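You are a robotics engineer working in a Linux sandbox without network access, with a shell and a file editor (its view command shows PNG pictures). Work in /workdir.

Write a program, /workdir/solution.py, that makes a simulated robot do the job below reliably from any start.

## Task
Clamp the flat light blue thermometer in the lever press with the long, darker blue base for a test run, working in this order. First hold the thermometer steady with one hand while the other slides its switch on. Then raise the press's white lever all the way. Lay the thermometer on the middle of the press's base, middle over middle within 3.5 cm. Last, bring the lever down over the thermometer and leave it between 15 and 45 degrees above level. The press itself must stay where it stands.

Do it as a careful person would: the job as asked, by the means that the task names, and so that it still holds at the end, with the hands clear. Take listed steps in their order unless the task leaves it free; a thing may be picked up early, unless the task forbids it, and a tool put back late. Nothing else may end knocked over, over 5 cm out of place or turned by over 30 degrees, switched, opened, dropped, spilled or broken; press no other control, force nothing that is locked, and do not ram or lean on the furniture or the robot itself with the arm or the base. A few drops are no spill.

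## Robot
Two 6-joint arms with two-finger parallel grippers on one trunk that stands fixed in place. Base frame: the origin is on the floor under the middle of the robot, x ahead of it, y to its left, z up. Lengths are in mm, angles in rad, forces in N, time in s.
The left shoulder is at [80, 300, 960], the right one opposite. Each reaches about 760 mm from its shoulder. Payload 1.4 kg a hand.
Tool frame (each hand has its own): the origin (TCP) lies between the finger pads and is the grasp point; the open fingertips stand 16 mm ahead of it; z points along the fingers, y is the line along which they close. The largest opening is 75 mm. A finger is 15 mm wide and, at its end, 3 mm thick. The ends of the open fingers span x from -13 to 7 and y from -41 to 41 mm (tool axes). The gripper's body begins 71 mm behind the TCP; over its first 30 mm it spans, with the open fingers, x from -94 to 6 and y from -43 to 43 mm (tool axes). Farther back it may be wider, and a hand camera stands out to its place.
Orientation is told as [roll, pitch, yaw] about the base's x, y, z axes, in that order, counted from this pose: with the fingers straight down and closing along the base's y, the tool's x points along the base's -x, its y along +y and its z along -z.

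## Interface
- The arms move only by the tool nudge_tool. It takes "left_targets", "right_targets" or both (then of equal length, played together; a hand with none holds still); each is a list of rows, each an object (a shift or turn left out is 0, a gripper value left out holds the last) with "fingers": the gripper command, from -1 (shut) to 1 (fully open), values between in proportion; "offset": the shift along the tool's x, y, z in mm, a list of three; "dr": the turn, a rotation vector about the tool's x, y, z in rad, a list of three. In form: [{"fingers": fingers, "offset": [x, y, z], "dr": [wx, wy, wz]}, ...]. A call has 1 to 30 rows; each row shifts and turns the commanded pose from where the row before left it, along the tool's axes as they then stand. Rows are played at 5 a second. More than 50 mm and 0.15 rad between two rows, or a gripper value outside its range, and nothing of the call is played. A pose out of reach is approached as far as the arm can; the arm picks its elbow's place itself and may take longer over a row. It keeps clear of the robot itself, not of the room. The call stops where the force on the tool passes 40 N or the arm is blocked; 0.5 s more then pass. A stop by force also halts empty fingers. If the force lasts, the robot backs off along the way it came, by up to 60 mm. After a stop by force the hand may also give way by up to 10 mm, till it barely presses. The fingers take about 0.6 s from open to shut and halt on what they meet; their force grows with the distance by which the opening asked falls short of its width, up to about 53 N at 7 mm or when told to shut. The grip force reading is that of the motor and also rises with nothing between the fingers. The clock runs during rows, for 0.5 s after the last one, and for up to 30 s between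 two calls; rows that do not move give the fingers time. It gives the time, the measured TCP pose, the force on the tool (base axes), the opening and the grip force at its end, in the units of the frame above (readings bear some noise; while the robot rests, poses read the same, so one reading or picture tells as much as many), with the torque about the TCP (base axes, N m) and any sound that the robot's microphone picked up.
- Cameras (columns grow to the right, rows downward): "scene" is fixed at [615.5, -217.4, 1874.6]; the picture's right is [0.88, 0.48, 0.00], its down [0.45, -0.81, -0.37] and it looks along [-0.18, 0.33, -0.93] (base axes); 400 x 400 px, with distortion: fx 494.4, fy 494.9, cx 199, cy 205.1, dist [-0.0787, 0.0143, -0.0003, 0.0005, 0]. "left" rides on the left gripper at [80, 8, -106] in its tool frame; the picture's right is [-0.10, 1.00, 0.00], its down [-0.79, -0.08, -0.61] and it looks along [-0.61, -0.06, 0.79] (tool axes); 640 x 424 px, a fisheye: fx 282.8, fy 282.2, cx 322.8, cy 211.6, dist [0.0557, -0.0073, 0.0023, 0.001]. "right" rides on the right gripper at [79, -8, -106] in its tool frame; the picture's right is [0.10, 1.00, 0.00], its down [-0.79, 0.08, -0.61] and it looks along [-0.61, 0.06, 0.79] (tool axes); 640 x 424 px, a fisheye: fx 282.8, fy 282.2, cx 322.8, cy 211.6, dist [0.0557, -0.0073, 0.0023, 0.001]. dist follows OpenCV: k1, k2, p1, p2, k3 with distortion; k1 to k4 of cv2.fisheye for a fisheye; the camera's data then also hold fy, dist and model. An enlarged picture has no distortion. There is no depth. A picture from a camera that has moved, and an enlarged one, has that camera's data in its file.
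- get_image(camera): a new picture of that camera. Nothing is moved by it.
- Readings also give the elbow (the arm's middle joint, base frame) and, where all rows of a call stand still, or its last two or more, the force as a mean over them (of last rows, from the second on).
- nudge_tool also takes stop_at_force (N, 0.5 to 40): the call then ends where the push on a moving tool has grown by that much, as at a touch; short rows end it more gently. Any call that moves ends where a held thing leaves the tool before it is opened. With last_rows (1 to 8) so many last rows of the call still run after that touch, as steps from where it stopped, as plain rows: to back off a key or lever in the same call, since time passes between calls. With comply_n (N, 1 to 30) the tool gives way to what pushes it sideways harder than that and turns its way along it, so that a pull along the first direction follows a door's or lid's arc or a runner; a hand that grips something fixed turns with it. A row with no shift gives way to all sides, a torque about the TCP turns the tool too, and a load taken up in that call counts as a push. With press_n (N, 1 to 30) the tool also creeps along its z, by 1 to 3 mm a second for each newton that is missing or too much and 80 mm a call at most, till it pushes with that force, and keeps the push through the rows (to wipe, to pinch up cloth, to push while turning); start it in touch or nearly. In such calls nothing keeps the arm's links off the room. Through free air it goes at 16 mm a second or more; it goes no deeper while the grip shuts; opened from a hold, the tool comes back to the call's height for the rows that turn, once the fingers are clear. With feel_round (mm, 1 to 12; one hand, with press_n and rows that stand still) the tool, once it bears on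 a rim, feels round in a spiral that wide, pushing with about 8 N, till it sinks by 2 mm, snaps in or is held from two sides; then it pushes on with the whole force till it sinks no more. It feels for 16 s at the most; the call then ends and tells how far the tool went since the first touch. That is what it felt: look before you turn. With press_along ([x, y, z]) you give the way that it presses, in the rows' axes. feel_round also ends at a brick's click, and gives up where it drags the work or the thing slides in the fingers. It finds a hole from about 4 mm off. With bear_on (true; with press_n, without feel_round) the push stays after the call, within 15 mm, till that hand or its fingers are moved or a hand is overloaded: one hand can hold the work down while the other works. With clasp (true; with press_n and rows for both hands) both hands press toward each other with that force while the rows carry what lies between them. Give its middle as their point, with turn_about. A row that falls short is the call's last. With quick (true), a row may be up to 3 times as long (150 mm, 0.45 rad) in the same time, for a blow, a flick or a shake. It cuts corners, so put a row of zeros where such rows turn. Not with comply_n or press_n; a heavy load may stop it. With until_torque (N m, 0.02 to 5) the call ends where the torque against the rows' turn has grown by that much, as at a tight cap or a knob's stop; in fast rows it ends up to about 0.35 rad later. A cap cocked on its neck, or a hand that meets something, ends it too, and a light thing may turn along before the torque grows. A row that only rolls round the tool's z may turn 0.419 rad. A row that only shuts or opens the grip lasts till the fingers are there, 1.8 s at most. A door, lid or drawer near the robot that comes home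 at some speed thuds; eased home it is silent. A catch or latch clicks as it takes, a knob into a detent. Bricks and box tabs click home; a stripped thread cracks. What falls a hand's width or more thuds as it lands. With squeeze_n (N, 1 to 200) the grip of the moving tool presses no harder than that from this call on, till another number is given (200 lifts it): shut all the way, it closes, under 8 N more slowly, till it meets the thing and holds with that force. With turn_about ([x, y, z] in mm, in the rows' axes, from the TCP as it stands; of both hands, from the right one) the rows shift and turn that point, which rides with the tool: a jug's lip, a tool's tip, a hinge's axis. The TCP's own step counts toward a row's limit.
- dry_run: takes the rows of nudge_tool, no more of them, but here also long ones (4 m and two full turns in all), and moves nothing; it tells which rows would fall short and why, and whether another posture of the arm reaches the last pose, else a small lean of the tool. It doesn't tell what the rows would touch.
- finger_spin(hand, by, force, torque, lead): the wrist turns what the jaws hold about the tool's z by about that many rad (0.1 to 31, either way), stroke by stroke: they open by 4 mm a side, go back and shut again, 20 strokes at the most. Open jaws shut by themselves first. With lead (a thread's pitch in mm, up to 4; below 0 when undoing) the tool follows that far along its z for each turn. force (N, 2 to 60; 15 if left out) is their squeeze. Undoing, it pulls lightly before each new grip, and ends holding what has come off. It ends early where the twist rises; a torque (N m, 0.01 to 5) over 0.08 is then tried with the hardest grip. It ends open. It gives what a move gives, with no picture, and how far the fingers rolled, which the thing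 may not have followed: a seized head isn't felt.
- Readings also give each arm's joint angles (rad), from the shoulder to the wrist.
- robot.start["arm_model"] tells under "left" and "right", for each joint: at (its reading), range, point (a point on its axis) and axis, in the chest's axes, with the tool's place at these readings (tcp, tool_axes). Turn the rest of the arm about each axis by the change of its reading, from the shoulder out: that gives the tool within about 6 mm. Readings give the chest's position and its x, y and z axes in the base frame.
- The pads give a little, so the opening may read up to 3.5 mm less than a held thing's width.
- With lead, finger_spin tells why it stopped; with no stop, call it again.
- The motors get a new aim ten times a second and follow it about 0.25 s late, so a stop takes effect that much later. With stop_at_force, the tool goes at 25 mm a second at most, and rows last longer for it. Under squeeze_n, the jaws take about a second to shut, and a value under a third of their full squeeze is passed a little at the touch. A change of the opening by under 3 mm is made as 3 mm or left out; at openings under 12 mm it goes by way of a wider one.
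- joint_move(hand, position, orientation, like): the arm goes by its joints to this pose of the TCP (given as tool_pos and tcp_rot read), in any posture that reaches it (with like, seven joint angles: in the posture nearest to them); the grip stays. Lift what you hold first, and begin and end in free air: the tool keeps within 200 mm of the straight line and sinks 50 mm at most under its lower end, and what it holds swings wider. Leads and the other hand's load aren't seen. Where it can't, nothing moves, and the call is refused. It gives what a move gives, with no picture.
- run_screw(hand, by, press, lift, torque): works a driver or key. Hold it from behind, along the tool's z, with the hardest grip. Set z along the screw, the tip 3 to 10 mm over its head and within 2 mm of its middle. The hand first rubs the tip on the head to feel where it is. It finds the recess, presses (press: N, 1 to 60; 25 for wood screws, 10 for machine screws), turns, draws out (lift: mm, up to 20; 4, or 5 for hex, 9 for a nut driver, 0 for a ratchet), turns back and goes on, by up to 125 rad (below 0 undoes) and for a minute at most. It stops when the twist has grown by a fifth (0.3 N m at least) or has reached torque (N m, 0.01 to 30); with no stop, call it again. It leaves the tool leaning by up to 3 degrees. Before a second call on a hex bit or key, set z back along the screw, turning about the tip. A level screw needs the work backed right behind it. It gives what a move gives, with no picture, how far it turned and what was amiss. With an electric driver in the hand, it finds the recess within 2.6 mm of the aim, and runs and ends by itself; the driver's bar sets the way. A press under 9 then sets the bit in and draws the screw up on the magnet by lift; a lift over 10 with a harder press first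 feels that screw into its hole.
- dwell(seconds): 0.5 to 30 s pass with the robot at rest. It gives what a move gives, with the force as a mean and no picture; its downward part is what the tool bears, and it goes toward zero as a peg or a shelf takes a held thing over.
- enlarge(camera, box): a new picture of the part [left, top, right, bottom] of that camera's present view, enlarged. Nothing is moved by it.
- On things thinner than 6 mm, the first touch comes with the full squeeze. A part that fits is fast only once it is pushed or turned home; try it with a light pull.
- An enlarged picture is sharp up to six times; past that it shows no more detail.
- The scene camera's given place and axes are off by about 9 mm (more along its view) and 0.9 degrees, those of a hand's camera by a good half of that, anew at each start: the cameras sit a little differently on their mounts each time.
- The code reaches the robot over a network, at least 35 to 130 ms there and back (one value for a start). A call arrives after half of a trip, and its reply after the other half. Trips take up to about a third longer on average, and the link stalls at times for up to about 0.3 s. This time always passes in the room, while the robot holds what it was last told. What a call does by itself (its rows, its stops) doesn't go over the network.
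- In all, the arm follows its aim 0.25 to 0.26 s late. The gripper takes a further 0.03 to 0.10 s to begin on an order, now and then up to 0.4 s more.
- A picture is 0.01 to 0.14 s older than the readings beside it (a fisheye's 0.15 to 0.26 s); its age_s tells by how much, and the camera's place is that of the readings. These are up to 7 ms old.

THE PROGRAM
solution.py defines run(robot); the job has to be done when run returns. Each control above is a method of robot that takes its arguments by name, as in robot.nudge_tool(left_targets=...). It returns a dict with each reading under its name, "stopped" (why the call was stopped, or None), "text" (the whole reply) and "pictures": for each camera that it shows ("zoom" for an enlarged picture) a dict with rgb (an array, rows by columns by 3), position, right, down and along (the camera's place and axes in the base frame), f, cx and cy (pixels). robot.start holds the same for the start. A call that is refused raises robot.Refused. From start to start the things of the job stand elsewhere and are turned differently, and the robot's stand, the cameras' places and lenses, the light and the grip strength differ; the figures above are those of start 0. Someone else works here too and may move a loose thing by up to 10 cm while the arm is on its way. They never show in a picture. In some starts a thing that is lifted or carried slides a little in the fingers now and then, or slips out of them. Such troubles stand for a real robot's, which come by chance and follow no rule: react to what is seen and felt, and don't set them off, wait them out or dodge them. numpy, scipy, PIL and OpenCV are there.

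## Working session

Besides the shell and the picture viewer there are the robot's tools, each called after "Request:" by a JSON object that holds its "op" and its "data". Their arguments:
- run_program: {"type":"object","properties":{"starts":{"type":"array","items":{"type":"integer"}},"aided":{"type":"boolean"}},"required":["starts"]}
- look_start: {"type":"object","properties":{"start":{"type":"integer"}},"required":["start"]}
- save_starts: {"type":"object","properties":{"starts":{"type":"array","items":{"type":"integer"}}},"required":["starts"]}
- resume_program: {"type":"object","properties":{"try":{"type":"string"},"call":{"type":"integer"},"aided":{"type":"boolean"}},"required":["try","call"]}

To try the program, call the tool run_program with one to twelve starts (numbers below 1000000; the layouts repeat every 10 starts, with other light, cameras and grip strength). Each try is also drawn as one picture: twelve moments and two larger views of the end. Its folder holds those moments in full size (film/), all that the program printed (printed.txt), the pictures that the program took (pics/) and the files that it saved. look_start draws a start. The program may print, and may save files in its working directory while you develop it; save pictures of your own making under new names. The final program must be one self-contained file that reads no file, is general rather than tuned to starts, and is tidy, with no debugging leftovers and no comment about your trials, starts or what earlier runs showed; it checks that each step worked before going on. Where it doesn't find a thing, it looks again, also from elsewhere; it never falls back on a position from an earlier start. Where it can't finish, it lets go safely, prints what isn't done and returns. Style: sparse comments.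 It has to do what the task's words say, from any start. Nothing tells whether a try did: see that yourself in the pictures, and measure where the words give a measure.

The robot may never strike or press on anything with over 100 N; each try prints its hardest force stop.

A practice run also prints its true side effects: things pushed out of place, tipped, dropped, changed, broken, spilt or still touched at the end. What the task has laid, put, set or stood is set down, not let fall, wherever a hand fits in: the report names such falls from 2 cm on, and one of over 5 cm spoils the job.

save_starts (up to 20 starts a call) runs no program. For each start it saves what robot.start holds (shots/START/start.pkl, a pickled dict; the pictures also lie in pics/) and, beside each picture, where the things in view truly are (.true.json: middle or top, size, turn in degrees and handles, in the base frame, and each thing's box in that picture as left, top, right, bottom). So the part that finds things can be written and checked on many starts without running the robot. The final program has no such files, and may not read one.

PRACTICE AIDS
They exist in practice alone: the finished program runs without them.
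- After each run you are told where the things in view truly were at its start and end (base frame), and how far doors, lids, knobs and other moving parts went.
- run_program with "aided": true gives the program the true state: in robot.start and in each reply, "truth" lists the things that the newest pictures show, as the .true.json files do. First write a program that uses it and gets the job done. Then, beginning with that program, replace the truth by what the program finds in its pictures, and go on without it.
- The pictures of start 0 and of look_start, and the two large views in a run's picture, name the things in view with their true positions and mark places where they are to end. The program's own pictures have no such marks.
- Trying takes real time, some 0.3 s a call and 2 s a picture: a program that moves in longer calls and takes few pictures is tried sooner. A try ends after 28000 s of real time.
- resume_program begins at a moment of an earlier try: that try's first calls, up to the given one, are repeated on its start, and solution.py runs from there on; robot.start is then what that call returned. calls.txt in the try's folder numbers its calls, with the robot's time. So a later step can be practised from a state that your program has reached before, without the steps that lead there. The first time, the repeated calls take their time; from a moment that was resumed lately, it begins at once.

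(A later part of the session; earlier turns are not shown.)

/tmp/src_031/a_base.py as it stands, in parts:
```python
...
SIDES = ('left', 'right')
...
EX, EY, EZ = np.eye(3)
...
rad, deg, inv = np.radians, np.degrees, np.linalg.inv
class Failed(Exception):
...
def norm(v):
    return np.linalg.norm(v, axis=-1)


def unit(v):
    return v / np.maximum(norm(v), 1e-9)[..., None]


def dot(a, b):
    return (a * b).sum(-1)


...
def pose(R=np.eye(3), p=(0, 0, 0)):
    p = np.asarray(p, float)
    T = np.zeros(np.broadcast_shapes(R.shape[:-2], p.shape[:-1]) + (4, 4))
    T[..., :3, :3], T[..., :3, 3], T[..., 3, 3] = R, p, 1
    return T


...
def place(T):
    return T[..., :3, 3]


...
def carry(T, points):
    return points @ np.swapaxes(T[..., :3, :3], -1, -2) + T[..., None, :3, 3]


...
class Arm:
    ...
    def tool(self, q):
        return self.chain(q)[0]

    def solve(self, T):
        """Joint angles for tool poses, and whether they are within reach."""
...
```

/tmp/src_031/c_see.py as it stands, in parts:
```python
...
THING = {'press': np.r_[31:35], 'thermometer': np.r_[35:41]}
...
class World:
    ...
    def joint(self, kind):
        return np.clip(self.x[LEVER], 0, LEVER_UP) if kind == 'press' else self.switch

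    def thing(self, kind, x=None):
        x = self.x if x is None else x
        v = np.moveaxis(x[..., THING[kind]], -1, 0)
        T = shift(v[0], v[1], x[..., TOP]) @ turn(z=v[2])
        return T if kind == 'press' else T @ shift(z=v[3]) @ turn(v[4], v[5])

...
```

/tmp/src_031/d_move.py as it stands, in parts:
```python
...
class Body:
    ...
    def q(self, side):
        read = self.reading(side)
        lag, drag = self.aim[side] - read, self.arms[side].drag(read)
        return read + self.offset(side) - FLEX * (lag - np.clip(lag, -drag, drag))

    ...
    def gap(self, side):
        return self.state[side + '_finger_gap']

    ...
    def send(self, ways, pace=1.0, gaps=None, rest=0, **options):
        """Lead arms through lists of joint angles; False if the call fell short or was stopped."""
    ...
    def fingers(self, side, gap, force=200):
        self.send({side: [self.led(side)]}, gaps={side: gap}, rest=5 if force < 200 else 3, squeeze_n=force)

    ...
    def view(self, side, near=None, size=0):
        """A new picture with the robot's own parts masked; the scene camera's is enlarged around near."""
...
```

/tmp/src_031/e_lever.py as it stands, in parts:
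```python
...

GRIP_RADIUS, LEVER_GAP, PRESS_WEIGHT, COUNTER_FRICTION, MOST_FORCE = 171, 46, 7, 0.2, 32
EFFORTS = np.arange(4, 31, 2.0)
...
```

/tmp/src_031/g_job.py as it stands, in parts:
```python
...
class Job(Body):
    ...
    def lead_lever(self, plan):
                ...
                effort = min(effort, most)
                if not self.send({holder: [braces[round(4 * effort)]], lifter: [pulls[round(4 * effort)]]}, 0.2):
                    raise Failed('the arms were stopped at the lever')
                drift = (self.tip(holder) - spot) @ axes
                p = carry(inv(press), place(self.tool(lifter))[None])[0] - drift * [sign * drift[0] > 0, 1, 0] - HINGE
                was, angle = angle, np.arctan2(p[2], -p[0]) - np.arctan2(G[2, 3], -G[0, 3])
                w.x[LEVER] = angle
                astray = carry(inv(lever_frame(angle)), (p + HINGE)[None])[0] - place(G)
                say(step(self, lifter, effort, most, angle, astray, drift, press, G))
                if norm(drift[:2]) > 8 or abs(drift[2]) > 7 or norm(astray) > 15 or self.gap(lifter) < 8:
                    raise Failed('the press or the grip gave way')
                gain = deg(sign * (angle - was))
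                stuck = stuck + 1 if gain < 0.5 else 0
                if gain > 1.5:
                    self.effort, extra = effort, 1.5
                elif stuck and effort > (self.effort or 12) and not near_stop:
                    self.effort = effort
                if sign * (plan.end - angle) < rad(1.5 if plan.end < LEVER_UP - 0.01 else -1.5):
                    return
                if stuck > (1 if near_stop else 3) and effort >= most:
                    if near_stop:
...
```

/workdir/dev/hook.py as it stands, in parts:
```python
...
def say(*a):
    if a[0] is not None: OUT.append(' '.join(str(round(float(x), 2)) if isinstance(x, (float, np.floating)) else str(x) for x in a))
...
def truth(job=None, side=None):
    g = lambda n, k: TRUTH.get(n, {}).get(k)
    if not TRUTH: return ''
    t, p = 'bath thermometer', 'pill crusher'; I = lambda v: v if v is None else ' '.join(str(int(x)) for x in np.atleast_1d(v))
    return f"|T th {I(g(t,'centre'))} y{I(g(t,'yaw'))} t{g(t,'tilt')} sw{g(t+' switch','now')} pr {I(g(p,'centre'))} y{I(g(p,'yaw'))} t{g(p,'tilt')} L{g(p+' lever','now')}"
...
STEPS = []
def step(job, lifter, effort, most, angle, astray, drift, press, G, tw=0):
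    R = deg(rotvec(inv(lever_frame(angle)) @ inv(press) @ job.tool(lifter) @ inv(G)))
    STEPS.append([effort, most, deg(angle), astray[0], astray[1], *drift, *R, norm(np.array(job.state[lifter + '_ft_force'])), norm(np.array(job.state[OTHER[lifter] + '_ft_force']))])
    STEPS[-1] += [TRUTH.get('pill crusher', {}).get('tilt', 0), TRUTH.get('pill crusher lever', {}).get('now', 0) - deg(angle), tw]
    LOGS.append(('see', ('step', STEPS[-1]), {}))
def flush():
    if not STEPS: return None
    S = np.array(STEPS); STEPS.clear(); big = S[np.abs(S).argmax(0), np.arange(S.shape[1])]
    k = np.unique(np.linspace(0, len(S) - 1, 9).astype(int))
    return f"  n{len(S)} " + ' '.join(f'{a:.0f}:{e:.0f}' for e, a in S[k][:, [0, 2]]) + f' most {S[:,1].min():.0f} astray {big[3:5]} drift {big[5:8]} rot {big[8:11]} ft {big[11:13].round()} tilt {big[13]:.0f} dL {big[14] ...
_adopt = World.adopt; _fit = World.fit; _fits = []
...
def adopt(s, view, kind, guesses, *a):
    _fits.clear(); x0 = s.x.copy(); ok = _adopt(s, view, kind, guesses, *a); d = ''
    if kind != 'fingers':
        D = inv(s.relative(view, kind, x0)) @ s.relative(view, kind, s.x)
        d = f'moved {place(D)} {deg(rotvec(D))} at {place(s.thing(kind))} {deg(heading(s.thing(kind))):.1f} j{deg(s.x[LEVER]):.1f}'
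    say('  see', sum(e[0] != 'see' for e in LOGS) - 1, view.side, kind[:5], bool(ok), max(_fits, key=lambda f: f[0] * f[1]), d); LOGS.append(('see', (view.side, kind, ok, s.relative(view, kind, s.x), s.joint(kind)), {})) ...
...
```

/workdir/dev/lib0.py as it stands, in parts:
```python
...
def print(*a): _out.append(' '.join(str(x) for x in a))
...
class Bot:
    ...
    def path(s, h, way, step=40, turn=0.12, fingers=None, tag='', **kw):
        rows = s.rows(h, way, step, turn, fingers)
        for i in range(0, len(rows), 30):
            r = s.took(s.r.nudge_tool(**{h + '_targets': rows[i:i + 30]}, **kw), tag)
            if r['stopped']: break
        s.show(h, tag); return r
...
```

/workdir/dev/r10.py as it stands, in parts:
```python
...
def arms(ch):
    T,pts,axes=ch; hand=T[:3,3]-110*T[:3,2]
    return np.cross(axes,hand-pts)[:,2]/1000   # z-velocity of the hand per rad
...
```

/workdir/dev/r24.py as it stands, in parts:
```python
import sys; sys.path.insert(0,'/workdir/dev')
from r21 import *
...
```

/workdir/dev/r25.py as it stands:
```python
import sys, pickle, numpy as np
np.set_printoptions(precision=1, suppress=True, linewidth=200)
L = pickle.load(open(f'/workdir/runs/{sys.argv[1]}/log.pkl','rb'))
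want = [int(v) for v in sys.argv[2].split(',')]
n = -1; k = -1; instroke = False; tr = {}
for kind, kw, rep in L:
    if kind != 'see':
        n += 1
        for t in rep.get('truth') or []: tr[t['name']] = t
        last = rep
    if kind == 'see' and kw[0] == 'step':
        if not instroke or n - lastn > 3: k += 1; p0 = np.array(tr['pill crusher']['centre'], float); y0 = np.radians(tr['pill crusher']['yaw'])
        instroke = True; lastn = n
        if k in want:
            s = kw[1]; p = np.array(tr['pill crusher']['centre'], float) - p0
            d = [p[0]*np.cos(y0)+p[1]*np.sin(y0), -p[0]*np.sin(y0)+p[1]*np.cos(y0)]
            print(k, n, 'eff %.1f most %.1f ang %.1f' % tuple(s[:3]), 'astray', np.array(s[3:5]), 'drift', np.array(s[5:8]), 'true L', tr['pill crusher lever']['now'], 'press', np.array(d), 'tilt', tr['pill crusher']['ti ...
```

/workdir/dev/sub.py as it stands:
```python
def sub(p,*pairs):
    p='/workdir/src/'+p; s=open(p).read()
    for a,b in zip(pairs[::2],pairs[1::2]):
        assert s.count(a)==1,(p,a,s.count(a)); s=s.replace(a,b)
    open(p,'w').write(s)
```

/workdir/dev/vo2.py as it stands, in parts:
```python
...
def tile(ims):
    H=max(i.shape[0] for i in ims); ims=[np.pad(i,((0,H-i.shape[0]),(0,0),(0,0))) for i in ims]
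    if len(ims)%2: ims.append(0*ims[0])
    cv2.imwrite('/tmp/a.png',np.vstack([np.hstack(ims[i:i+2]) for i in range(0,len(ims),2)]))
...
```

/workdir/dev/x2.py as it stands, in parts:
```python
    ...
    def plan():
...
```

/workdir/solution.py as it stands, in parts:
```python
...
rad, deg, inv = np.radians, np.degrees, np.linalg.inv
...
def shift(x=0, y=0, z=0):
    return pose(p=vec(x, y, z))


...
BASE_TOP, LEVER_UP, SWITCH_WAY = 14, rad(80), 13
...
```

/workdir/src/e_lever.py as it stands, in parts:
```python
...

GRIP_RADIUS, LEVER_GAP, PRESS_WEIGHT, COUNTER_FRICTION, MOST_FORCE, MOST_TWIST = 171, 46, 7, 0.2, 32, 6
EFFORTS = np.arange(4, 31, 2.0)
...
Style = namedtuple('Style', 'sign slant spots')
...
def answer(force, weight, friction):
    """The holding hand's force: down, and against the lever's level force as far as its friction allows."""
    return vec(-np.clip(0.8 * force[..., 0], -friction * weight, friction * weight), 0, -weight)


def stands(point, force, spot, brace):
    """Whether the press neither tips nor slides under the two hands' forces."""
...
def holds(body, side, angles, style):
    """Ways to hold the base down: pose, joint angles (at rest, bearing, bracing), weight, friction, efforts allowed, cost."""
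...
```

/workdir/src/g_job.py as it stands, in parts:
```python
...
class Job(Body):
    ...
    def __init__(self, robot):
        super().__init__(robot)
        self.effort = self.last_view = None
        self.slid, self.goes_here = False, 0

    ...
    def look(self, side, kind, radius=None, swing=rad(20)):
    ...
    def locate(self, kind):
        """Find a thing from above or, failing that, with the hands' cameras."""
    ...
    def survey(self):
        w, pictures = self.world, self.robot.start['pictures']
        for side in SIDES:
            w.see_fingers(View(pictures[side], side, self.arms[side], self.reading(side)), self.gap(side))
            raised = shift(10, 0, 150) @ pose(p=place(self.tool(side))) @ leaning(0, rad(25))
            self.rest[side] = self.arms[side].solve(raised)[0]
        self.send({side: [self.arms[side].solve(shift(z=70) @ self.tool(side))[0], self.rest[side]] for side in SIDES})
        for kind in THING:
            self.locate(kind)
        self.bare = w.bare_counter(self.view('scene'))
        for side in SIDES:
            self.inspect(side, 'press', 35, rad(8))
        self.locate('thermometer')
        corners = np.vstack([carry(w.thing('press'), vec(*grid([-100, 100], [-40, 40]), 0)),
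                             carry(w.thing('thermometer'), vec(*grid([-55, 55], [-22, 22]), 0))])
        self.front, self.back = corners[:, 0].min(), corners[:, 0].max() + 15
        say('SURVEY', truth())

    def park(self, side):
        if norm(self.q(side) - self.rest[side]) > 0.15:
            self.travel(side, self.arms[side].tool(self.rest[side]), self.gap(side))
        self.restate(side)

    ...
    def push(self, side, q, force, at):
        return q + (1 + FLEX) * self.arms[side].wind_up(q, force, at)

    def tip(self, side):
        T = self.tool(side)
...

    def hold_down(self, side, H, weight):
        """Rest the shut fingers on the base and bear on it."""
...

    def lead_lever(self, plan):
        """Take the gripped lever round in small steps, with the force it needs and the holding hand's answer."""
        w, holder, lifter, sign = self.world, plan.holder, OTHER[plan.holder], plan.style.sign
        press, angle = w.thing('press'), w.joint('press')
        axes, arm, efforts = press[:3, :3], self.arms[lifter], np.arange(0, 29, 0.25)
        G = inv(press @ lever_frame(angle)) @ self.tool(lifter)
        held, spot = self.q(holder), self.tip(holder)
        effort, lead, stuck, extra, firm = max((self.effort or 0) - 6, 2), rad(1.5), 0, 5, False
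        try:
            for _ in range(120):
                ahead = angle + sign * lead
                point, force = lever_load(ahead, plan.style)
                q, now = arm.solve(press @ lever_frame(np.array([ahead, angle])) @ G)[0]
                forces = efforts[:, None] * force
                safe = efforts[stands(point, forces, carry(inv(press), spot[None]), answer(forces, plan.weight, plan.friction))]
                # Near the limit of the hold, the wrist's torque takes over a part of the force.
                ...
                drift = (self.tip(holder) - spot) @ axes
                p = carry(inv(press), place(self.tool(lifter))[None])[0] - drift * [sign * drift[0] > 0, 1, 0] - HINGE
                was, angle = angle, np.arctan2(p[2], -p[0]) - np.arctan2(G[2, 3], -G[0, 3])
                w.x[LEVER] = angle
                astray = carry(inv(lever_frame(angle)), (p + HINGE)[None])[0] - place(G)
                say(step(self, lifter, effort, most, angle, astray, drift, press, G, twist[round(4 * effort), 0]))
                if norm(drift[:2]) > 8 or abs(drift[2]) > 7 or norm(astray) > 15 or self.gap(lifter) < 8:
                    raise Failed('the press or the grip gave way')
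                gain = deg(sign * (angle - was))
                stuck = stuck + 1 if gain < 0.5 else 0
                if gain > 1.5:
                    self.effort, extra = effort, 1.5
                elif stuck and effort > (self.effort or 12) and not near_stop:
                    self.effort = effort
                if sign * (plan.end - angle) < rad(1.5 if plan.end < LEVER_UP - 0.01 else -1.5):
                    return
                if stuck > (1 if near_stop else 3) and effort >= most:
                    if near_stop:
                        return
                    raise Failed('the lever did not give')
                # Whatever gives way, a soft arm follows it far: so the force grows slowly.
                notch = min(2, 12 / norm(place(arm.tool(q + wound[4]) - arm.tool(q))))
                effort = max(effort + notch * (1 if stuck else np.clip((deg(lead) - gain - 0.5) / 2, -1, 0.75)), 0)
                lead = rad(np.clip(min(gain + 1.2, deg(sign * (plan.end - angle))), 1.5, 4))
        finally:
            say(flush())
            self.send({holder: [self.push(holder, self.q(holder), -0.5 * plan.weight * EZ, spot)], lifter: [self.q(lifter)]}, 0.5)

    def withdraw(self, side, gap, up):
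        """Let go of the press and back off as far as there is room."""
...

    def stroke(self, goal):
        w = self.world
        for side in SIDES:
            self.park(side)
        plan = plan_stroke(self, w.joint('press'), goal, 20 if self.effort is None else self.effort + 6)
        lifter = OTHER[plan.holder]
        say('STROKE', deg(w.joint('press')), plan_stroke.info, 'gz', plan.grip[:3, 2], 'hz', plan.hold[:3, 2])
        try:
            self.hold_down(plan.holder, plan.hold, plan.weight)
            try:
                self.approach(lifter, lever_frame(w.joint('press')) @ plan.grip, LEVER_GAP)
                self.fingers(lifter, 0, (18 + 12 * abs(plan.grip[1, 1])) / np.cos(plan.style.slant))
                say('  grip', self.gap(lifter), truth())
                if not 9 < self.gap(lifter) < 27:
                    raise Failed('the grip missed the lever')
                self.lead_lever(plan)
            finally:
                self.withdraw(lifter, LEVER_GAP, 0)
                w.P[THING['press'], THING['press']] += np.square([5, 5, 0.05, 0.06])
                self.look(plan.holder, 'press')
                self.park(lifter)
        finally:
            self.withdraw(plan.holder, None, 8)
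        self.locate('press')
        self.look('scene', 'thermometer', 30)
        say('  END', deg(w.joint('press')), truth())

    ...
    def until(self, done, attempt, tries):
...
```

```bash
cd /workdir && cp -r src /tmp/src_032 && cp /tmp/src_031/g_job.py src/g_job.py && python - <<'EOF'
import sys
sys.path.insert(0,'/workdir/dev'); from sub import sub
sub('e_lever.py', "COUNTER_FRICTION, MOST_FORCE, MOST_TWIST = 171, 46, 7, 0.2, 32, 6", "COUNTER_FRICTION, MOST_FORCE = 171, 46, 7, 0.2, 32")
sub('g_job.py',
"        self.effort = self.last_view = None\n", "        self.effort = self.last_view = self.home = None\n",
"        self.locate('thermometer')\n        corners =", "        self.locate('thermometer')\n        self.home = place(w.thing('press'))\n        corners =",
'''    def lead_lever(self, plan):
''', '''    def footing(self, side):
        """Where on the base the holding hand's camera sees its fingers."""
        w = self.world
        known = w.x, w.P.copy()
        w.P[THING['press'], THING['press']] += np.square([7, 7, 0.04, 0.08])
        guesses = np.tile(w.x, (4, 1))
        guesses[:, THING['press'][:2]] += np.outer([-6, 0, 6, 12], w.thing('press')[:2, 0])
        w.adopt(self.view(side), 'press', guesses, 0.52)
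        seat = carry(inv(w.thing('press')), self.tip(side)[None])[0]
        w.x, w.P = known
        return seat

    def lead_lever(self, plan):
''',
"        held, spot = self.q(holder), self.tip(holder)\n", "        held, spot, seat = self.q(holder), self.tip(holder), self.footing(holder)\n",
'''                say(step(self, lifter, effort, most, angle, astray, drift, press, G))
                if norm(drift[:2]) > 8 or abs(drift[2]) > 7 or norm(astray) > 15 or self.gap(lifter) < 8:
                    raise Failed('the press or the grip gave way')
                gain = deg(sign * (angle - was))
''', '''                gain = deg(sign * (angle - was))
                # To the arms, a sliding press feels like a turning lever.
                risky = not stands(point, 1.3 * effort * force, seat, answer(1.3 * effort * force, plan.weight, plan.friction))
                slip = self.footing(holder) - seat if risky and gain > 0.5 else np.zeros(3)
                say(step(self, lifter, effort, most, angle, astray, drift, press, G, slip))
                if norm(drift[:2]) > 8 or abs(drift[2]) > 7 or norm(astray) > 15 or abs(slip[0]) > 9 or self.gap(lifter) < 8:
                    raise Failed('the press or the grip gave way')
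''',
"deg(sign * (plan.end - angle))), 1.5, 4))", "deg(sign * (plan.end - angle))), 1.5, 2.5 if abs(slip[0]) > 3 else 4))",
'''    def stroke(self, goal):
        w = self.world
        for side in SIDES:
            self.park(side)
''', '''    def put_back(self):
        """If the press has slid, drag it back with fingers that bear on its base."""
        w = self.world
        way = (self.home - place(w.thing('press'))) * [1, 1, 0]
        if norm(way) < 10:
            return
        style = Style(-np.sign(dot(way, w.thing('press')[:3, 0])), 0, [-66, -54])
        options = [(min(weight, 20) - tight - 0.1 * abs(H[1, 3]), min(weight, 20), side, H) for side in SIDES
                   for H, _, weight, friction, _, tight in zip(*holds(self, side, [w.joint('press')], style)) if friction > 0.3]
        if not options:
            return
        _, weight, side, H = max(options, key=lambda option: option[0])
        say('PUT BACK', way, side, weight, truth())
        try:
            self.hold_down(side, H, weight)
            goal, pull = self.tip(side) + min(norm(way), 22) * unit(way), 0.25
            while pull < 0.6 and dot(goal - self.tip(side), unit(way)) > 2:
                before = self.tip(side)
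                ahead = self.arms[side].solve(pose(p=3 * unit(way)) @ self.tool(side))[0]
                if not self.send({side: [self.push(side, ahead, weight * (pull * unit(way) - EZ), before)]}, 0.3):
                    break
                pull += 0.003 if dot(self.tip(side) - before, unit(way)) > 1.5 else 0.03
                say('  drag', pull, goal - self.tip(side), truth())
        finally:
            self.withdraw(side, None, 8)
        self.locate('press')
        self.look('scene', 'thermometer', 30)
        say('  BACK', self.home - place(w.thing('press')), truth())

    def stroke(self, goal):
        w = self.world
        for side in SIDES:
            self.park(side)
        self.put_back()
''')
sub('../dev/hook.py', "press, G, tw=0):", "press, G, slip):", "- deg(angle), tw]", "- deg(angle), slip[0]]", "tw {big[15]:.1f}", "slip {big[15]:.1f}")
EOF
sed -i "s/'tilt', tr\['pill crusher'\]\['tilt'\])/'tilt', tr['pill crusher']['tilt'], 'slip %.1f' % s[-1])/" dev/r25.py; cat dev/sub.py; cat dev/st.py
```

```text
def sub(p,*pairs):
    p='/workdir/src/'+p; s=open(p).read()
    for a,b in zip(pairs[::2],pairs[1::2]):
        assert s.count(a)==1,(p,a,s.count(a)); s=s.replace(a,b)
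    open(p,'w').write(s)
import sys,glob,re,numpy as np
for d in sorted(sum((glob.glob(f'/workdir/runs/{r}*') for r in sys.argv[1].split(',')),[])):
    if len(sys.argv)>2 and d.split('start')[-1] not in sys.argv[2].split(','): continue
    txt=open(d+'/out.txt').read(); 
    for b in txt.split('\nSTROKE ')[1:]:
        L=b.split('\n'); pl=re.search(r'\[(.*?)\]',L[0]).group(1); a0=float(L[0].split()[0])
        hold=[l for l in L if l.startswith('  hold')]; n=[l for l in L if re.match(r'  n\d',l)]; end=[l for l in L if l.startswith(('  END','FAILED'))]
        tag=d.split('/')[-1].replace('_start','/')
        if not n or not hold or not end: print(tag,f'{a0:.0f}>{pl}', end and end[0].split('|')[0][:50]); continue
        P=lambda l:np.array(re.search(r'pr (-?\d+) (-?\d+) -?\d+ y(-?\d+)',l).groups(),float) if ' pr ' in l else np.zeros(3)
        p0,p1=P(hold[0]),P(end[0]); c,s=np.cos(np.radians(p0[2])),np.sin(np.radians(p0[2])); D=p1-p0
        h=[float(v) for v in re.search(r'\[(.*?)\]',hold[0]).group(1).split()][3:]
        E=[(float(a),float(e)) for a,e in re.findall(r'(-?\d+):(\d+)',n[0])]; mov=[e for (a,e),(b_,_) in zip(E[1:],E) if abs(a-b_)>2] or [0]
        print(tag,f'{a0:.0f}>{pl} at {h[0]:.0f},{h[1]:.0f} eff {np.median(mov):.0f}/{max(e for a,e in E):.0f}/{re.search(r"most (\d+)",n[0]).group(1)} to {E[-1][0]:.0f} tilt {re.search(r"tilt (-?\d+)",n[0]).group(1)} d {c*D[0]+s*D[1]:.0f},{c*D[1]-s*D[0]:.0f},{D[2]:.0f}', '!!'*any('!!' in l for l in L), end[0][7:].split('|')[0][-16:] if end[0][0]=='F' else '')
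```

```bash
cd /workdir && python - <<'EOF'
import sys
sys.path.insert(0,'/workdir/dev'); from sub import sub
sub('g_job.py', '''            goal, pull = self.tip(side) + min(norm(way), 22) * unit(way), 0.25
            while pull < 0.6 and dot(goal - self.tip(side), unit(way)) > 2:
                before = self.tip(side)
                ahead = self.arms[side].solve(pose(p=3 * unit(way)) @ self.tool(side))[0]
                if not self.send({side: [self.push(side, ahead, weight * (pull * unit(way) - EZ), before)]}, 0.3):
                    break
                pull += 0.003 if dot(self.tip(side) - before, unit(way)) > 1.5 else 0.03
                say('  drag', pull, goal - self.tip(side), truth())
''', '''            T, start, along, gone, pull = self.tool(side), self.tip(side), unit(way), 0, 0.25
            while pull < 0.6 and gone < min(norm(way), 22) - 2:
                q = self.arms[side].solve(pose(p=(gone + 3) * along) @ T)[0]
                if not self.send({side: [self.push(side, q, weight * (pull * along - EZ), start + gone * along)]}, 0.3):
                    break
                gone, before = dot(self.tip(side) - start, along), gone
                pull += 0.003 if gone > before + 1.5 else 0.03
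                say('  drag', pull, gone, truth())
''')
EOF
cat > dev/x7.py <<'EOF'


def run(robot):
    job = Job(robot)
    try:
        job.survey()
        job.until(job.is_raised, lambda: job.stroke(LEVER_UP), 9)
        home = job.home.copy()
        job.home = place(job.world.thing('press') @ shift(-18, 4))
        job.put_back()
        job.home = home
        job.until(job.is_lowered, lambda: job.stroke(rad(32)), 5)
    except Failed as failure:
        print('Not done', failure)
    say('FINAL', truth())
EOF
cat src/[a-g]_*.py dev/x7.py dev/hook.py > solution.py && python -m py_compile solution.py
```

```text
(no output)
```

Request:
{"op": "run_program", "data": {"starts": [265,262,234,240,250], "aided": true}}

```text
start 265: the program ran to its end; ended at 674 s after 408 calls; force stops 0; side effects: none; picture: runs/033_start265/film.png
truly, at the start (base frame, mm): bath thermometer middle [545.0, -128.0, 891.0], turned -90.0 degrees; bath thermometer switch middle [510.0, -122.0, 907.0], slid to 0.0 (shut 0.0, open 13.0); pill crusher lever middle [541.0, 144.0, 926.0], turned to -0.0 degrees (shut 0.0, open 80.0); pill crusher middle [542.0, 139.0, 910.0], turned 104.0 degrees; brush cup middle [498.0, -480.0, 928.0], turned 0.0 degrees; press-on nail holder middle [628.0, 330.0, 894.0], turned -90.0 degrees; powder brush middle [470.0, -600.0, 888.0], turned 0.0 degrees; comb middle [633.0, -400.0, 883.0], turned -90.0 degrees; heated hair brush switch middle [648.0, -221.0, 916.0], slid to -0.0 (shut 0.0, open 13.0); powder brush middle [470.0, -635.0, 888.0], turned 0.0 degrees; press-on nail holder middle [683.0, 330.0, 894.0], turned -90.0 degrees; heat mat middle [648.0, -130.0, 881.0], turned -90.0 degrees; nail lamp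 start button middle [643.0, 465.0, 968.0], slid to -0.0 (shut 0.0, open 3.0); heated hair brush middle [648.0, -130.0, 901.0], turned -90.0 degrees; left vanity bench cupboard door middle [387.0, 430.0, 495.0], turned to 0.0 degrees (shut 0.0, open 94.0); nail lamp middle [673.0, 510.0, 922.0], turned -90.0 degrees
truly, at the end (base frame, mm): bath thermometer middle [545.0, -128.0, 891.0], turned -90.0 degrees; bath thermometer switch middle [510.0, -122.0, 907.0], slid to 0.0 (shut 0.0, open 13.0); pill crusher lever middle [529.0, 163.0, 966.0], turned to 29.8 degrees (shut 0.0, open 80.0); pill crusher middle [534.0, 149.0, 910.0], turned 108.0 degrees; brush cup middle [498.0, -480.0, 928.0], turned 0.0 degrees; heated hair brush switch middle [648.0, -221.0, 916.0], slid to -0.0 (shut 0.0, open 13.0); powder brush middle [470.0, -600.0, 888.0], turned 0.0 degrees; comb middle [633.0, -400.0, 883.0], turned -90.0 degrees; press-on nail holder middle [628.0, 330.0, 894.0], turned -90.0 degrees; powder brush middle [470.0, -635.0, 888.0], turned 0.0 degrees; nail lamp start button middle [643.0, 465.0, 968.0], slid to -0.0 (shut 0.0, open 3.0); heat mat middle [648.0, -130.0, 881.0], turned -90.0 degrees; heated hair brush middle [648.0, -130.0, 901.0], turned -90.0 degrees; press-on nail holder middle [683.0, 330.0, 894.0], turned -90.0 degrees
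truly, parts that move: bath thermometer switch slides from 0 (shut) to 13 (open) mm: 0 at the start, 0 to 0 on the way, 0 at the end; pill crusher lever turns from 0 (shut) to 80 (open) degrees: -0 at the start, -0 to 78.6 on the way, 29.8 at the end; heated hair brush switch slides from 0 (shut) to 13 (open) mm: -0 at the start, -0 to -0 on the way, -0 at the end; nail lamp start button slides from 0 (shut) to 3 (open) mm: -0 at the start, -0 to -0 on the way, -0 at the end; left vanity bench cupboard door turns from 0 (shut) to 94 (open) degrees: 0 at the start, 0 to 0 on the way, 0 at the end; powder compact lid turns from 0 (shut) to 125 (open) degrees: -0 at the start, -0 to -0 on the way, -0 at the end; make-up mirror switch slides from 0 (shut) to 13 (open) mm: 0 at the start, 0 to 0 on the way, 0 at the end; brush washer start button slides from 0 (shut) to 3 (open) mm: -0 at the start, -0 to -0 on the way, -0 at the end

start 262: the program ran to its end; ended at 481 s after 294 calls; force stops 0; side effects: none; picture: runs/033_start262/film.png
truly, at the start (base frame, mm): bath thermometer middle [473.0, -78.0, 891.0], turned -90.0 degrees; bath thermometer switch middle [438.0, -72.0, 907.0], slid to 0.0 (shut 0.0, open 13.0); pill crusher lever middle [485.0, 167.0, 926.0], turned to -0.0 degrees (shut 0.0, open 80.0); pill crusher middle [489.0, 163.0, 910.0], turned 134.0 degrees; brush cup middle [498.0, -480.0, 928.0], turned 0.0 degrees; press-on nail holder middle [628.0, 330.0, 894.0], turned -90.0 degrees; powder brush middle [470.0, -600.0, 888.0], turned 0.0 degrees; comb middle [633.0, -400.0, 883.0], turned -90.0 degrees; heated hair brush switch middle [648.0, -221.0, 916.0], slid to -0.0 (shut 0.0, open 13.0); powder brush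 middle [470.0, -635.0, 888.0], turned 0.0 degrees; press-on nail holder middle [683.0, 330.0, 894.0], turned -90.0 degrees; heat mat middle [648.0, -130.0, 881.0], turned -90.0 degrees; nail lamp start button middle [643.0, 465.0, 968.0], slid to -0.0 (shut 0.0, open 3.0); heated hair brush middle [648.0, -130.0, 901.0], turned -90.0 degrees; left vanity bench cupboard door middle [387.0, 430.0, 495.0], turned to 0.0 degrees (shut 0.0, open 94.0); nail lamp middle [673.0, 510.0, 922.0], turned -90.0 degrees
truly, at the end (base frame, mm): bath thermometer middle [473.0, -78.0, 891.0], turned -90.0 degrees; bath thermometer switch middle [438.0, -72.0, 907.0], slid to 0.0 (shut 0.0, open 13.0); pill crusher lever middle [484.0, 170.0, 969.0], turned to 32.8 degrees (shut 0.0, open 80.0); pill crusher middle [495.0, 158.0, 910.0], turned 133.0 degrees; brush cup middle [498.0, -480.0, 928.0], turned 0.0 degrees; press-on nail holder middle [628.0, 330.0, 894.0], turned -90.0 degrees; powder brush middle [470.0, -600.0, 888.0], turned 0.0 degrees; heated hair brush switch middle [648.0, -221.0, 916.0], slid to -0.0 (shut 0.0, open 13.0); comb middle [633.0, -400.0, 883.0], turned -90.0 degrees; nail lamp start button middle [643.0, 465.0, 968.0], slid to -0.0 (shut 0.0, open 3.0); press-on nail holder middle [683.0, 330.0, 894.0], turned -90.0 degrees; powder brush middle [470.0, -635.0, 888.0], turned 0.0 degrees; heat mat middle [648.0, -130.0, 881.0], turned -90.0 degrees; heated hair brush middle [648.0, -130.0, 901.0], turned -90.0 degrees; nail lamp middle [673.0, 510.0, 922.0], turned -90.0 degrees
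truly, parts that move: bath thermometer switch slides from 0 (shut) to 13 (open) mm: 0 at the start, 0 to 0 on the way, 0 at the end; pill crusher lever turns from 0 (shut) to 80 (open) degrees: -0 at the start, -0 to 78.3 on the way, 32.8 at the end; heated hair brush switch slides from 0 (shut) to 13 (open) mm: -0 at the start, -0 to -0 on the way, -0 at the end; nail lamp start button slides from 0 (shut) to 3 (open) mm: -0 at the start, -0 to -0 on the way, -0 at the end; left vanity bench cupboard door turns from 0 (shut) to 94 (open) degrees: 0 at the start, 0 to 0 on the way, 0 at the end; powder compact lid turns from 0 (shut) to 125 (open) degrees: -0 at the start, -0 to -0 on the way, -0 at the end; brush washer start button slides from 0 (shut) to 3 (open) mm: -0 at the start, -0 to -0 on the way, -0 at the end; felt bit turns from 0 (shut) to 360 (open) degrees: -0 at the start, -0 to -0 on the way, -0 at the end

start 234: the program ran to its end; ended at 614 s after 345 calls; force stops 0; side effects: none; picture: runs/033_start234/film.png
truly, at the start (base frame, mm): bath thermometer middle [505.0, -115.0, 891.0], turned -90.0 degrees; bath thermometer switch middle [470.0, -109.0, 907.0], slid to 0.0 (shut 0.0, open 13.0); pill crusher lever middle [490.0, 35.0, 926.0], turned to -0.0 degrees (shut 0.0, open 80.0); pill crusher middle [488.0, 40.0, 910.0], turned -72.0 degrees; brush cup middle [498.0, -480.0, 928.0], turned 0.0 degrees; press-on nail holder middle [628.0, 330.0, 894.0], turned -90.0 degrees; powder brush middle [470.0, -600.0, 888.0], turned 0.0 degrees; comb middle [633.0, -400.0, 883.0], turned -90.0 degrees; heated hair brush switch middle [648.0, -221.0, 916.0], slid to -0.0 (shut 0.0, open 13.0); powder brush middle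 [470.0, -635.0, 888.0], turned 0.0 degrees; press-on nail holder middle [683.0, 330.0, 894.0], turned -90.0 degrees; heat mat middle [648.0, -130.0, 881.0], turned -90.0 degrees; nail lamp start button middle [643.0, 465.0, 968.0], slid to -0.0 (shut 0.0, open 3.0); heated hair brush middle [648.0, -130.0, 901.0], turned -90.0 degrees; left vanity bench cupboard door middle [387.0, 430.0, 495.0], turned to 0.0 degrees (shut 0.0, open 94.0); nail lamp middle [673.0, 510.0, 922.0], turned -90.0 degrees
truly, at the end (base frame, mm): bath thermometer middle [505.0, -115.0, 891.0], turned -90.0 degrees; bath thermometer switch middle [470.0, -109.0, 907.0], slid to 0.0 (shut 0.0, open 13.0); pill crusher lever middle [498.0, 17.0, 969.0], turned to 32.2 degrees (shut 0.0, open 80.0); pill crusher middle [494.0, 32.0, 910.0], turned -75.0 degrees; brush cup middle [498.0, -480.0, 928.0], turned 0.0 degrees; press-on nail holder middle [628.0, 330.0, 894.0], turned -90.0 degrees; powder brush middle [470.0, -600.0, 888.0], turned 0.0 degrees; heated hair brush switch middle [648.0, -221.0, 916.0], slid to -0.0 (shut 0.0, open 13.0); nail lamp start button middle [643.0, 465.0, 968.0], slid to -0.0 (shut 0.0, open 3.0); comb middle [633.0, -400.0, 883.0], turned -90.0 degrees; powder brush middle [470.0, -635.0, 888.0], turned 0.0 degrees; press-on nail holder middle [683.0, 330.0, 894.0], turned -90.0 degrees; heat mat middle [648.0, -130.0, 881.0], turned -90.0 degrees; heated hair brush middle [648.0, -130.0, 901.0], turned -90.0 degrees; nail lamp middle [673.0, 510.0, 922.0], turned -90.0 degrees
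truly, parts that move: bath thermometer switch slides from 0 (shut) to 13 (open) mm: 0 at the start, 0 to 0 on the way, 0 at the end; pill crusher lever turns from 0 (shut) to 80 (open) degrees: -0 at the start, -0 to 80 on the way, 32.2 at the end; heated hair brush switch slides from 0 (shut) to 13 (open) mm: -0 at the start, -0 to -0 on the way, -0 at the end; nail lamp start button slides from 0 (shut) to 3 (open) mm: -0 at the start, -0 to -0 on the way, -0 at the end; left vanity bench cupboard door turns from 0 (shut) to 94 (open) degrees: 0 at the start, 0 to 0 on the way, 0 at the end; powder compact lid turns from 0 (shut) to 125 (open) degrees: -0 at the start, -0 to -0 on the way, -0 at the end; brush washer start button slides from 0 (shut) to 3 (open) mm: -0 at the start, -0 to -0 on the way, -0 at the end; felt bit turns from 0 (shut) to 360 (open) degrees: -0 at the start, -0 to -0 on the way, -0 at the end

start 240: the program ran to its end; ended at 680 s after 400 calls; force stops 0; side effects: none; picture: runs/033_start240/film.png
truly, at the start (base frame, mm): bath thermometer middle [591.0, -47.0, 891.0], turned -90.0 degrees; bath thermometer switch middle [556.0, -41.0, 907.0], slid to 0.0 (shut 0.0, open 13.0); pill crusher lever middle [577.0, 121.0, 926.0], turned to -0.0 degrees (shut 0.0, open 80.0); pill crusher middle [572.0, 123.0, 910.0], turned -22.0 degrees; brush cup middle [548.0, -530.0, 928.0], turned 0.0 degrees; press-on nail holder middle [678.0, 280.0, 894.0], turned -90.0 degrees; heated hair brush switch middle [698.0, -271.0, 916.0], slid to -0.0 (shut 0.0, open 13.0); powder brush middle [520.0, -650.0, 888.0], turned 0.0 degrees; comb middle [683.0, -450.0, 883.0], turned -90.0 degrees; heat mat middle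 [698.0, -180.0, 881.0], turned -90.0 degrees; nail lamp start button middle [693.0, 415.0, 968.0], slid to -0.0 (shut 0.0, open 3.0); heated hair brush middle [698.0, -180.0, 901.0], turned -90.0 degrees; left vanity bench cupboard door middle [437.0, 380.0, 495.0], turned to 0.0 degrees (shut 0.0, open 94.0); press-on nail holder middle [733.0, 280.0, 894.0], turned -90.0 degrees; powder brush middle [520.0, -685.0, 888.0], turned 0.0 degrees
truly, at the end (base frame, mm): bath thermometer middle [591.0, -47.0, 891.0], turned -90.0 degrees; bath thermometer switch middle [556.0, -41.0, 907.0], slid to 0.0 (shut 0.0, open 13.0); pill crusher lever middle [623.0, 131.0, 1002.0], turned to 68.1 degrees (shut 0.0, open 80.0); pill crusher middle [572.0, 139.0, 910.0], turned -8.0 degrees; brush cup middle [548.0, -530.0, 928.0], turned 0.0 degrees; press-on nail holder middle [678.0, 280.0, 894.0], turned -90.0 degrees; heated hair brush switch middle [698.0, -271.0, 916.0], slid to -0.0 (shut 0.0, open 13.0); nail lamp start button middle [693.0, 415.0, 968.0], slid to -0.0 (shut 0.0, open 3.0); powder brush middle [520.0, -650.0, 888.0], turned 0.0 degrees; comb middle [683.0, -450.0, 883.0], turned -90.0 degrees; heated hair brush middle [698.0, -180.0, 901.0], turned -90.0 degrees; heat mat middle [698.0, -180.0, 881.0], turned -90.0 degrees
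truly, parts that move: bath thermometer switch slides from 0 (shut) to 13 (open) mm: 0 at the start, 0 to 0 on the way, 0 at the end; pill crusher lever turns from 0 (shut) to 80 (open) degrees: -0 at the start, -0 to 80 on the way, 68.1 at the end; heated hair brush switch slides from 0 (shut) to 13 (open) mm: -0 at the start, -0 to -0 on the way, -0 at the end; nail lamp start button slides from 0 (shut) to 3 (open) mm: -0 at the start, -0 to -0 on the way, -0 at the end; left vanity bench cupboard door turns from 0 (shut) to 94 (open) degrees: 0 at the start, 0 to 0 on the way, 0 at the end; powder compact lid turns from 0 (shut) to 125 (open) degrees: -0 at the start, -0 to -0 on the way, -0 at the end; make-up mirror switch slides from 0 (shut) to 13 (open) mm: 0 at the start, 0 to 0 on the way, 0 at the end; make-up mirror head turns from 0 (shut) to 30 (open) degrees: 0 at the start, 0 to 0 on the way, 0 at the end
Not done the left hand did not get to the press

start 250: the program ran to its end; ended at 424 s after 242 calls; force stops 0; side effects: none; picture: runs/033_start250/film.png
truly, at the start (base frame, mm): bath thermometer middle [591.0, -47.0, 891.0], turned -90.0 degrees; bath thermometer switch middle [556.0, -41.0, 907.0], slid to 0.0 (shut 0.0, open 13.0); pill crusher lever middle [577.0, 121.0, 926.0], turned to -0.0 degrees (shut 0.0, open 80.0); pill crusher middle [572.0, 123.0, 910.0], turned -22.0 degrees; brush cup middle [548.0, -530.0, 928.0], turned 0.0 degrees; press-on nail holder middle [678.0, 280.0, 894.0], turned -90.0 degrees; heated hair brush switch middle [698.0, -271.0, 916.0], slid to -0.0 (shut 0.0, open 13.0); powder brush middle [520.0, -650.0, 888.0], turned 0.0 degrees; comb middle [683.0, -450.0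, 883.0], turned -90.0 degrees; heat mat middle [698.0, -180.0, 881.0], turned -90.0 degrees; nail lamp start button middle [693.0, 415.0, 968.0], slid to -0.0 (shut 0.0, open 3.0); heated hair brush middle [698.0, -180.0, 901.0], turned -90.0 degrees; left vanity bench cupboard door middle [437.0, 380.0, 495.0], turned to 0.0 degrees (shut 0.0, open 94.0); press-on nail holder middle [733.0, 280.0, 894.0], turned -90.0 degrees; powder brush middle [520.0, -685.0, 888.0], turned 0.0 degrees
truly, at the end (base frame, mm): bath thermometer middle [591.0, -47.0, 891.0], turned -90.0 degrees; bath thermometer switch middle [556.0, -41.0, 907.0], slid to 0.0 (shut 0.0, open 13.0); pill crusher lever middle [586.0, 120.0, 967.0], turned to 31.0 degrees (shut 0.0, open 80.0); pill crusher middle [573.0, 125.0, 910.0], turned -22.0 degrees; brush cup middle [548.0, -530.0, 928.0], turned 0.0 degrees; press-on nail holder middle [678.0, 280.0, 894.0], turned -90.0 degrees; nail lamp start button middle [693.0, 415.0, 968.0], slid to -0.0 (shut 0.0, open 3.0); heated hair brush switch middle [698.0, -271.0, 916.0], slid to -0.0 (shut 0.0, open 13.0); powder brush middle [520.0, -650.0, 888.0], turned 0.0 degrees; comb middle [683.0, -450.0, 883.0], turned -90.0 degrees
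truly, parts that move: bath thermometer switch slides from 0 (shut) to 13 (open) mm: 0 at the start, 0 to 0 on the way, 0 at the end; pill crusher lever turns from 0 (shut) to 80 (open) degrees: -0 at the start, -0 to 80 on the way, 31 at the end; heated hair brush switch slides from 0 (shut) to 13 (open) mm: -0 at the start, -0 to -0 on the way, -0 at the end; nail lamp start button slides from 0 (shut) to 3 (open) mm: -0 at the start, -0 to -0 on the way, -0 at the end; left vanity bench cupboard door turns from 0 (shut) to 94 (open) degrees: 0 at the start, 0 to 0 on the way, 0 at the end; powder compact lid turns from 0 (shut) to 125 (open) degrees: -0 at the start, -0 to -0 on the way, -0 at the end; make-up mirror switch slides from 0 (shut) to 13 (open) mm: 0 at the start, 0 to 0 on the way, 0 at the end; make-up mirror head turns from 0 (shut) to 30 (open) degrees: 0 at the start, 0 to 0 on the way, 0 at the end
```

```bash
cd /workdir; python dev/st.py 033; for s in 265 262 234 240 250; do echo == $s; grep -E "^PUT|  BACK|  drag|FAILED|  miss" runs/033_start$s/out.txt | sed 's/|T th.*pr /| pr /' | cut -c1-130 | awk '/drag/{n++; if(n%3) next} {print}'; done
```

```text
033/234 0>10r l27 h18 a2.7 s3 W18- sl25 at -56,-8 eff 22/22/29 to 11 tilt 0 d 1,-1,-3  
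033/234 12>31r l24 h20 a4.7 s3 W19- sl25 at -71,-0 eff 16/18/28 to 31 tilt 0 d -1,-1,0  
033/234 32>51l l22 h22 a2.8 s13 W28+ sl0 at -76,-12 eff 15/17/25 to 51 tilt 0 d 0,0,-1  
033/234 50>80l l24 h20 a2.3 s44 W28+ sl0 at -75,-6 eff 15/16/15 to 80 tilt 0 d 0,0,0  
033/234 80>61l l19 h22 a1.6 s29 W28+ sl33 at -58,10 eff 16/17/20 to 62 tilt 0 d 0,0,0  
033/234 60>51r l24 h30 a2.4 s21 W27- sl33 at -58,-23 eff 17/17/24 to 50 tilt 0 d 0,0,0  
033/234 50>32r l23 h30 a2.5 s24 W16- sl33 at -54,-18 eff 17/18/24 to 32 tilt 0 d 0,0,0  
033/240 0>20r l24 h20 a5.2 s8 W20- sl25 at -69,-6 eff 14/17/28 to 19 tilt 0 d 0,0,0  
033/240 20>40r l21 h18 a5.5 s15 W18- sl40 at -52,0 eff 17/17/23 to 40 tilt 4 d 1,7,9  
033/240 41>60l l18 h20 a3.0 s13 W26+ sl0 at -76,-5 eff 14/15/19 to 60 tilt 0 d 0,0,0  
033/240 59>80l l18 h20 a2.9 s24 W27+ sl0 at -76,-7 eff 18/20/20 to 79 tilt 0 d 3,1,0  
033/240 80>70r l17 h18 a1.5 s6 W20+ sl33 FAILED the left hand did not get to the press 
033/240 80>70r l17 h18 a1.6 s19 W19+ sl33 FAILED the left hand did not get to the press 
033/240 80>70r l17 h18 a2.4 s26 W19+ sl33 FAILED the left hand did not get to the press 
033/240 79>70r l17 h18 a4.5 s19 W18+ sl33 FAILED the left hand did not get to the press 
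033/240 79>70r l17 h18 a4.0 s25 W19+ sl33 at -53,-19 eff 10/12/18 to 69 tilt 0 d -9,8,6  
033/250 0>20r l25 h20 a5.1 s8 W20- sl25 at -69,-7 eff 13/15/29 to 20 tilt 0 d -1,1,0  
033/250 20>40r l21 h16 a4.7 s26 W20- sl25 at -67,-0 eff 14/14/24 to 40 tilt 0 d -1,-0,1  
033/250 41>80l l17 h20 a3.1 s14 W26+ sl0 at -76,10 eff 10/10/10 to 80 tilt 0 d 2,2,0  
033/250 80>32l l14 h14 a2.5 s19 W32- sl22 at -47,22 eff 10/12/14 to 33 tilt 0 d 0,-1,-1  
033/262 0>30r l19 h16 a3.1 s2 W16- sl25 at -51,5 eff 16/18/21 to 29 tilt 0 d -3,-0,-1  
033/262 28>39r l22 h16 a3.3 s9 W18- sl25 at -56,7 eff 17/18/27 to 38 tilt 0 d -1,-1,0  
033/262 36>80r l27 h14 a2.3 s6 W18+ sl0 at -64,11 eff 14/18/15 to 82 tilt 0 d 8,1,1  
033/262 78>60r l21 h20 a1.0 s44 W20+ sl33 at -59,20 eff 14/14/21 to 60 tilt 1 d -1,-1,-1  
033/262 61>32r l24 h22 a1.3 s29 W20- sl33 at -60,22 eff 16/17/23 to 33 tilt 0 d -1,1,0  
033/265 0>20r l16 h16 a2.3 s2 W21- sl25 at -19,16 eff 15/16/18 to 20 tilt 1 d 0,1,0  
033/265 23>42r l17 h16 a2.9 s15 W21- sl25 at -37,7 eff 15/17/19 to 42 tilt 1 d -1,1,0  
033/265 43>71r l17 h14 a2.4 s27 W17+ sl25 at -70,13 eff 14/17/21 to 71 tilt 0 d 7,-2,3  
033/265 70>80r l28 h14 a1.6 s9 W18+ sl0 at -72,21 eff 11/12/13 to 82 tilt 0 d 13,0,1  
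033/265 77>80r l29 h14 a1.6 s24 W18+ sl0 at -72,22 eff 13/13/16 to 82 tilt 0 d 7,-0,1 !! 
033/265 79>51r l21 h20 a1.5 s12 W21+ sl33 at -58,22 eff 13/14/22 to 51 tilt 0 d 0,-0,0  
033/265 50>32r l23 h26 a2.1 s20 W19- sl22 FAILED the right hand did not get to the press 
033/265 50>32r l19 h26 a1.4 s18 W19- sl22 at -60,15 eff 14/14/21 to 33 tilt 0 d 0,-0,0  
== 265
PUT BACK [  3.2 -11.9  -0. ] left 20 | pr 536 157 910 y108 t0 L76.9
  drag 0.29 12.99 | pr 540 148 910 y108 t0 L76.8
  BACK [-2.  -1.5 -0.1] | pr 540 148 910 y108 t0 L76.8
PUT BACK [  1.6 -18.4   0. ] left 20 | pr 538 155 910 y109 t0 L78.6
  drag 0.29 27.02 | pr 544 131 910 y107 t0 L78.6
  BACK [-4.7  6.7  0.4] | pr 544 131 910 y107 t0 L78.6
PUT BACK [-5.9 17.3 -0. ] left 20.0 | pr 544 131 910 y107 t0 L78.6
  drag 0.26 21.37 | pr 534 149 910 y108 t0 L78.5
  BACK [ 4.2 -1.4 -0.2] | pr 534 149 910 y108 t0 L78.5
  miss [ 2.6 -0.7  5.8] [ 0.2  0.5  0.9 -0.6  0.1  0.2]
FAILED the right hand did not get to the press | pr 534 149 910 y108 t0 L49.3
== 262
PUT BACK [  9.7 -15.7   0. ] left 20 | pr 486 167 910 y134 t0 L78.2
  drag 0.29 10.98 | pr 491 160 910 y134 t0 L78.2
  BACK [ 1.1 -1.3 -0.3] | pr 496 152 910 y134 t0 L78.2
PUT BACK [-4.8  9.4 -0. ] left 20 | pr 496 152 910 y134 t0 L78.2
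  drag 0.26 9.39 | pr 492 157 910 y134 t0 L78.1
  BACK [-1.5  4.5 -3.4] | pr 492 157 910 y134 t0 L78.1
== 234
PUT BACK [-1.4 18.4  0. ] left 20 | pr 485 36 910 y-74 t0 L80.0
  drag 0.26 12.74 | pr 484 45 910 y-74 t0 L79.9
  BACK [-0.2  3.7  0.1] | pr 484 50 910 y-74 t0 L79.9
PUT BACK [  8.2 -18.4   0. ] left 20 | pr 484 50 910 y-74 t0 L79.9
  drag 0.31 0.15 | pr 484 50 910 y-74 t0 L79.9
  BACK [-0.9 -0.9  2.1] | pr 493 33 910 y-75 t0 L79.9
== 240
PUT BACK [-16.7   7.7   0. ] left 20.0 | pr 579 126 910 y-12 t0 L79.9
  drag 0.34 -0.15 | pr 579 126 910 y-12 t0 L79.9
  drag 0.38 17.11 | pr 563 130 910 y-12 t0 L79.9
  BACK [-0.4  3.   1.3] | pr 563 130 910 y-12 t0 L79.9
PUT BACK [15.2 -6.8  0. ] left 20 | pr 563 130 910 y-12 t0 L79.9
  BACK [ 1.6 -1.6  0.6] | pr 576 125 910 y-12 t0 L79.8
  miss [-2.2 -0.6 -8.4] [ 0.2  2.  -3.4  3.   0.4 -0.4]
FAILED the left hand did not get to the press | pr 578 127 910 y-13 t0 L79.6
  miss [ -2.8  -0.6 -12.3] [ 0.1  1.8 -3.8  3.5  0.2 -0. ]
FAILED the left hand did not get to the press | pr 578 127 910 y-13 t0 L79.4
  miss [-5.4 -1.3  0.1] [ 0.   1.6 -3.9  3.3  0.6 -0.1]
FAILED the left hand did not get to the press | pr 578 127 910 y-13 t0 L79.2
  miss [-3.1  0.2 -5.1] [ 0.1  1.9 -3.4  3.   0.3 -0.5]
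FAILED the left hand did not get to the press | pr 579 128 910 y-13 t0 L79.1
== 250
PUT BACK [-15.4  10.1   0. ] left 20 | pr 573 125 910 y-21 t0 L79.9
  BACK [0.7 1.5 0.2] | pr 557 133 910 y-21 t0 L79.9
PUT BACK [16.8 -9.   0. ] left 20 | pr 557 133 910 y-21 t0 L79.9
  drag 0.25 3.42 | pr 559 132 910 y-21 t0 L79.9
  drag 0.29 19.35 | pr 573 126 910 y-21 t0 L79.9
  BACK [ 0.  -1.4  8.9] | pr 573 126 910 y-21 t0 L79.9
```

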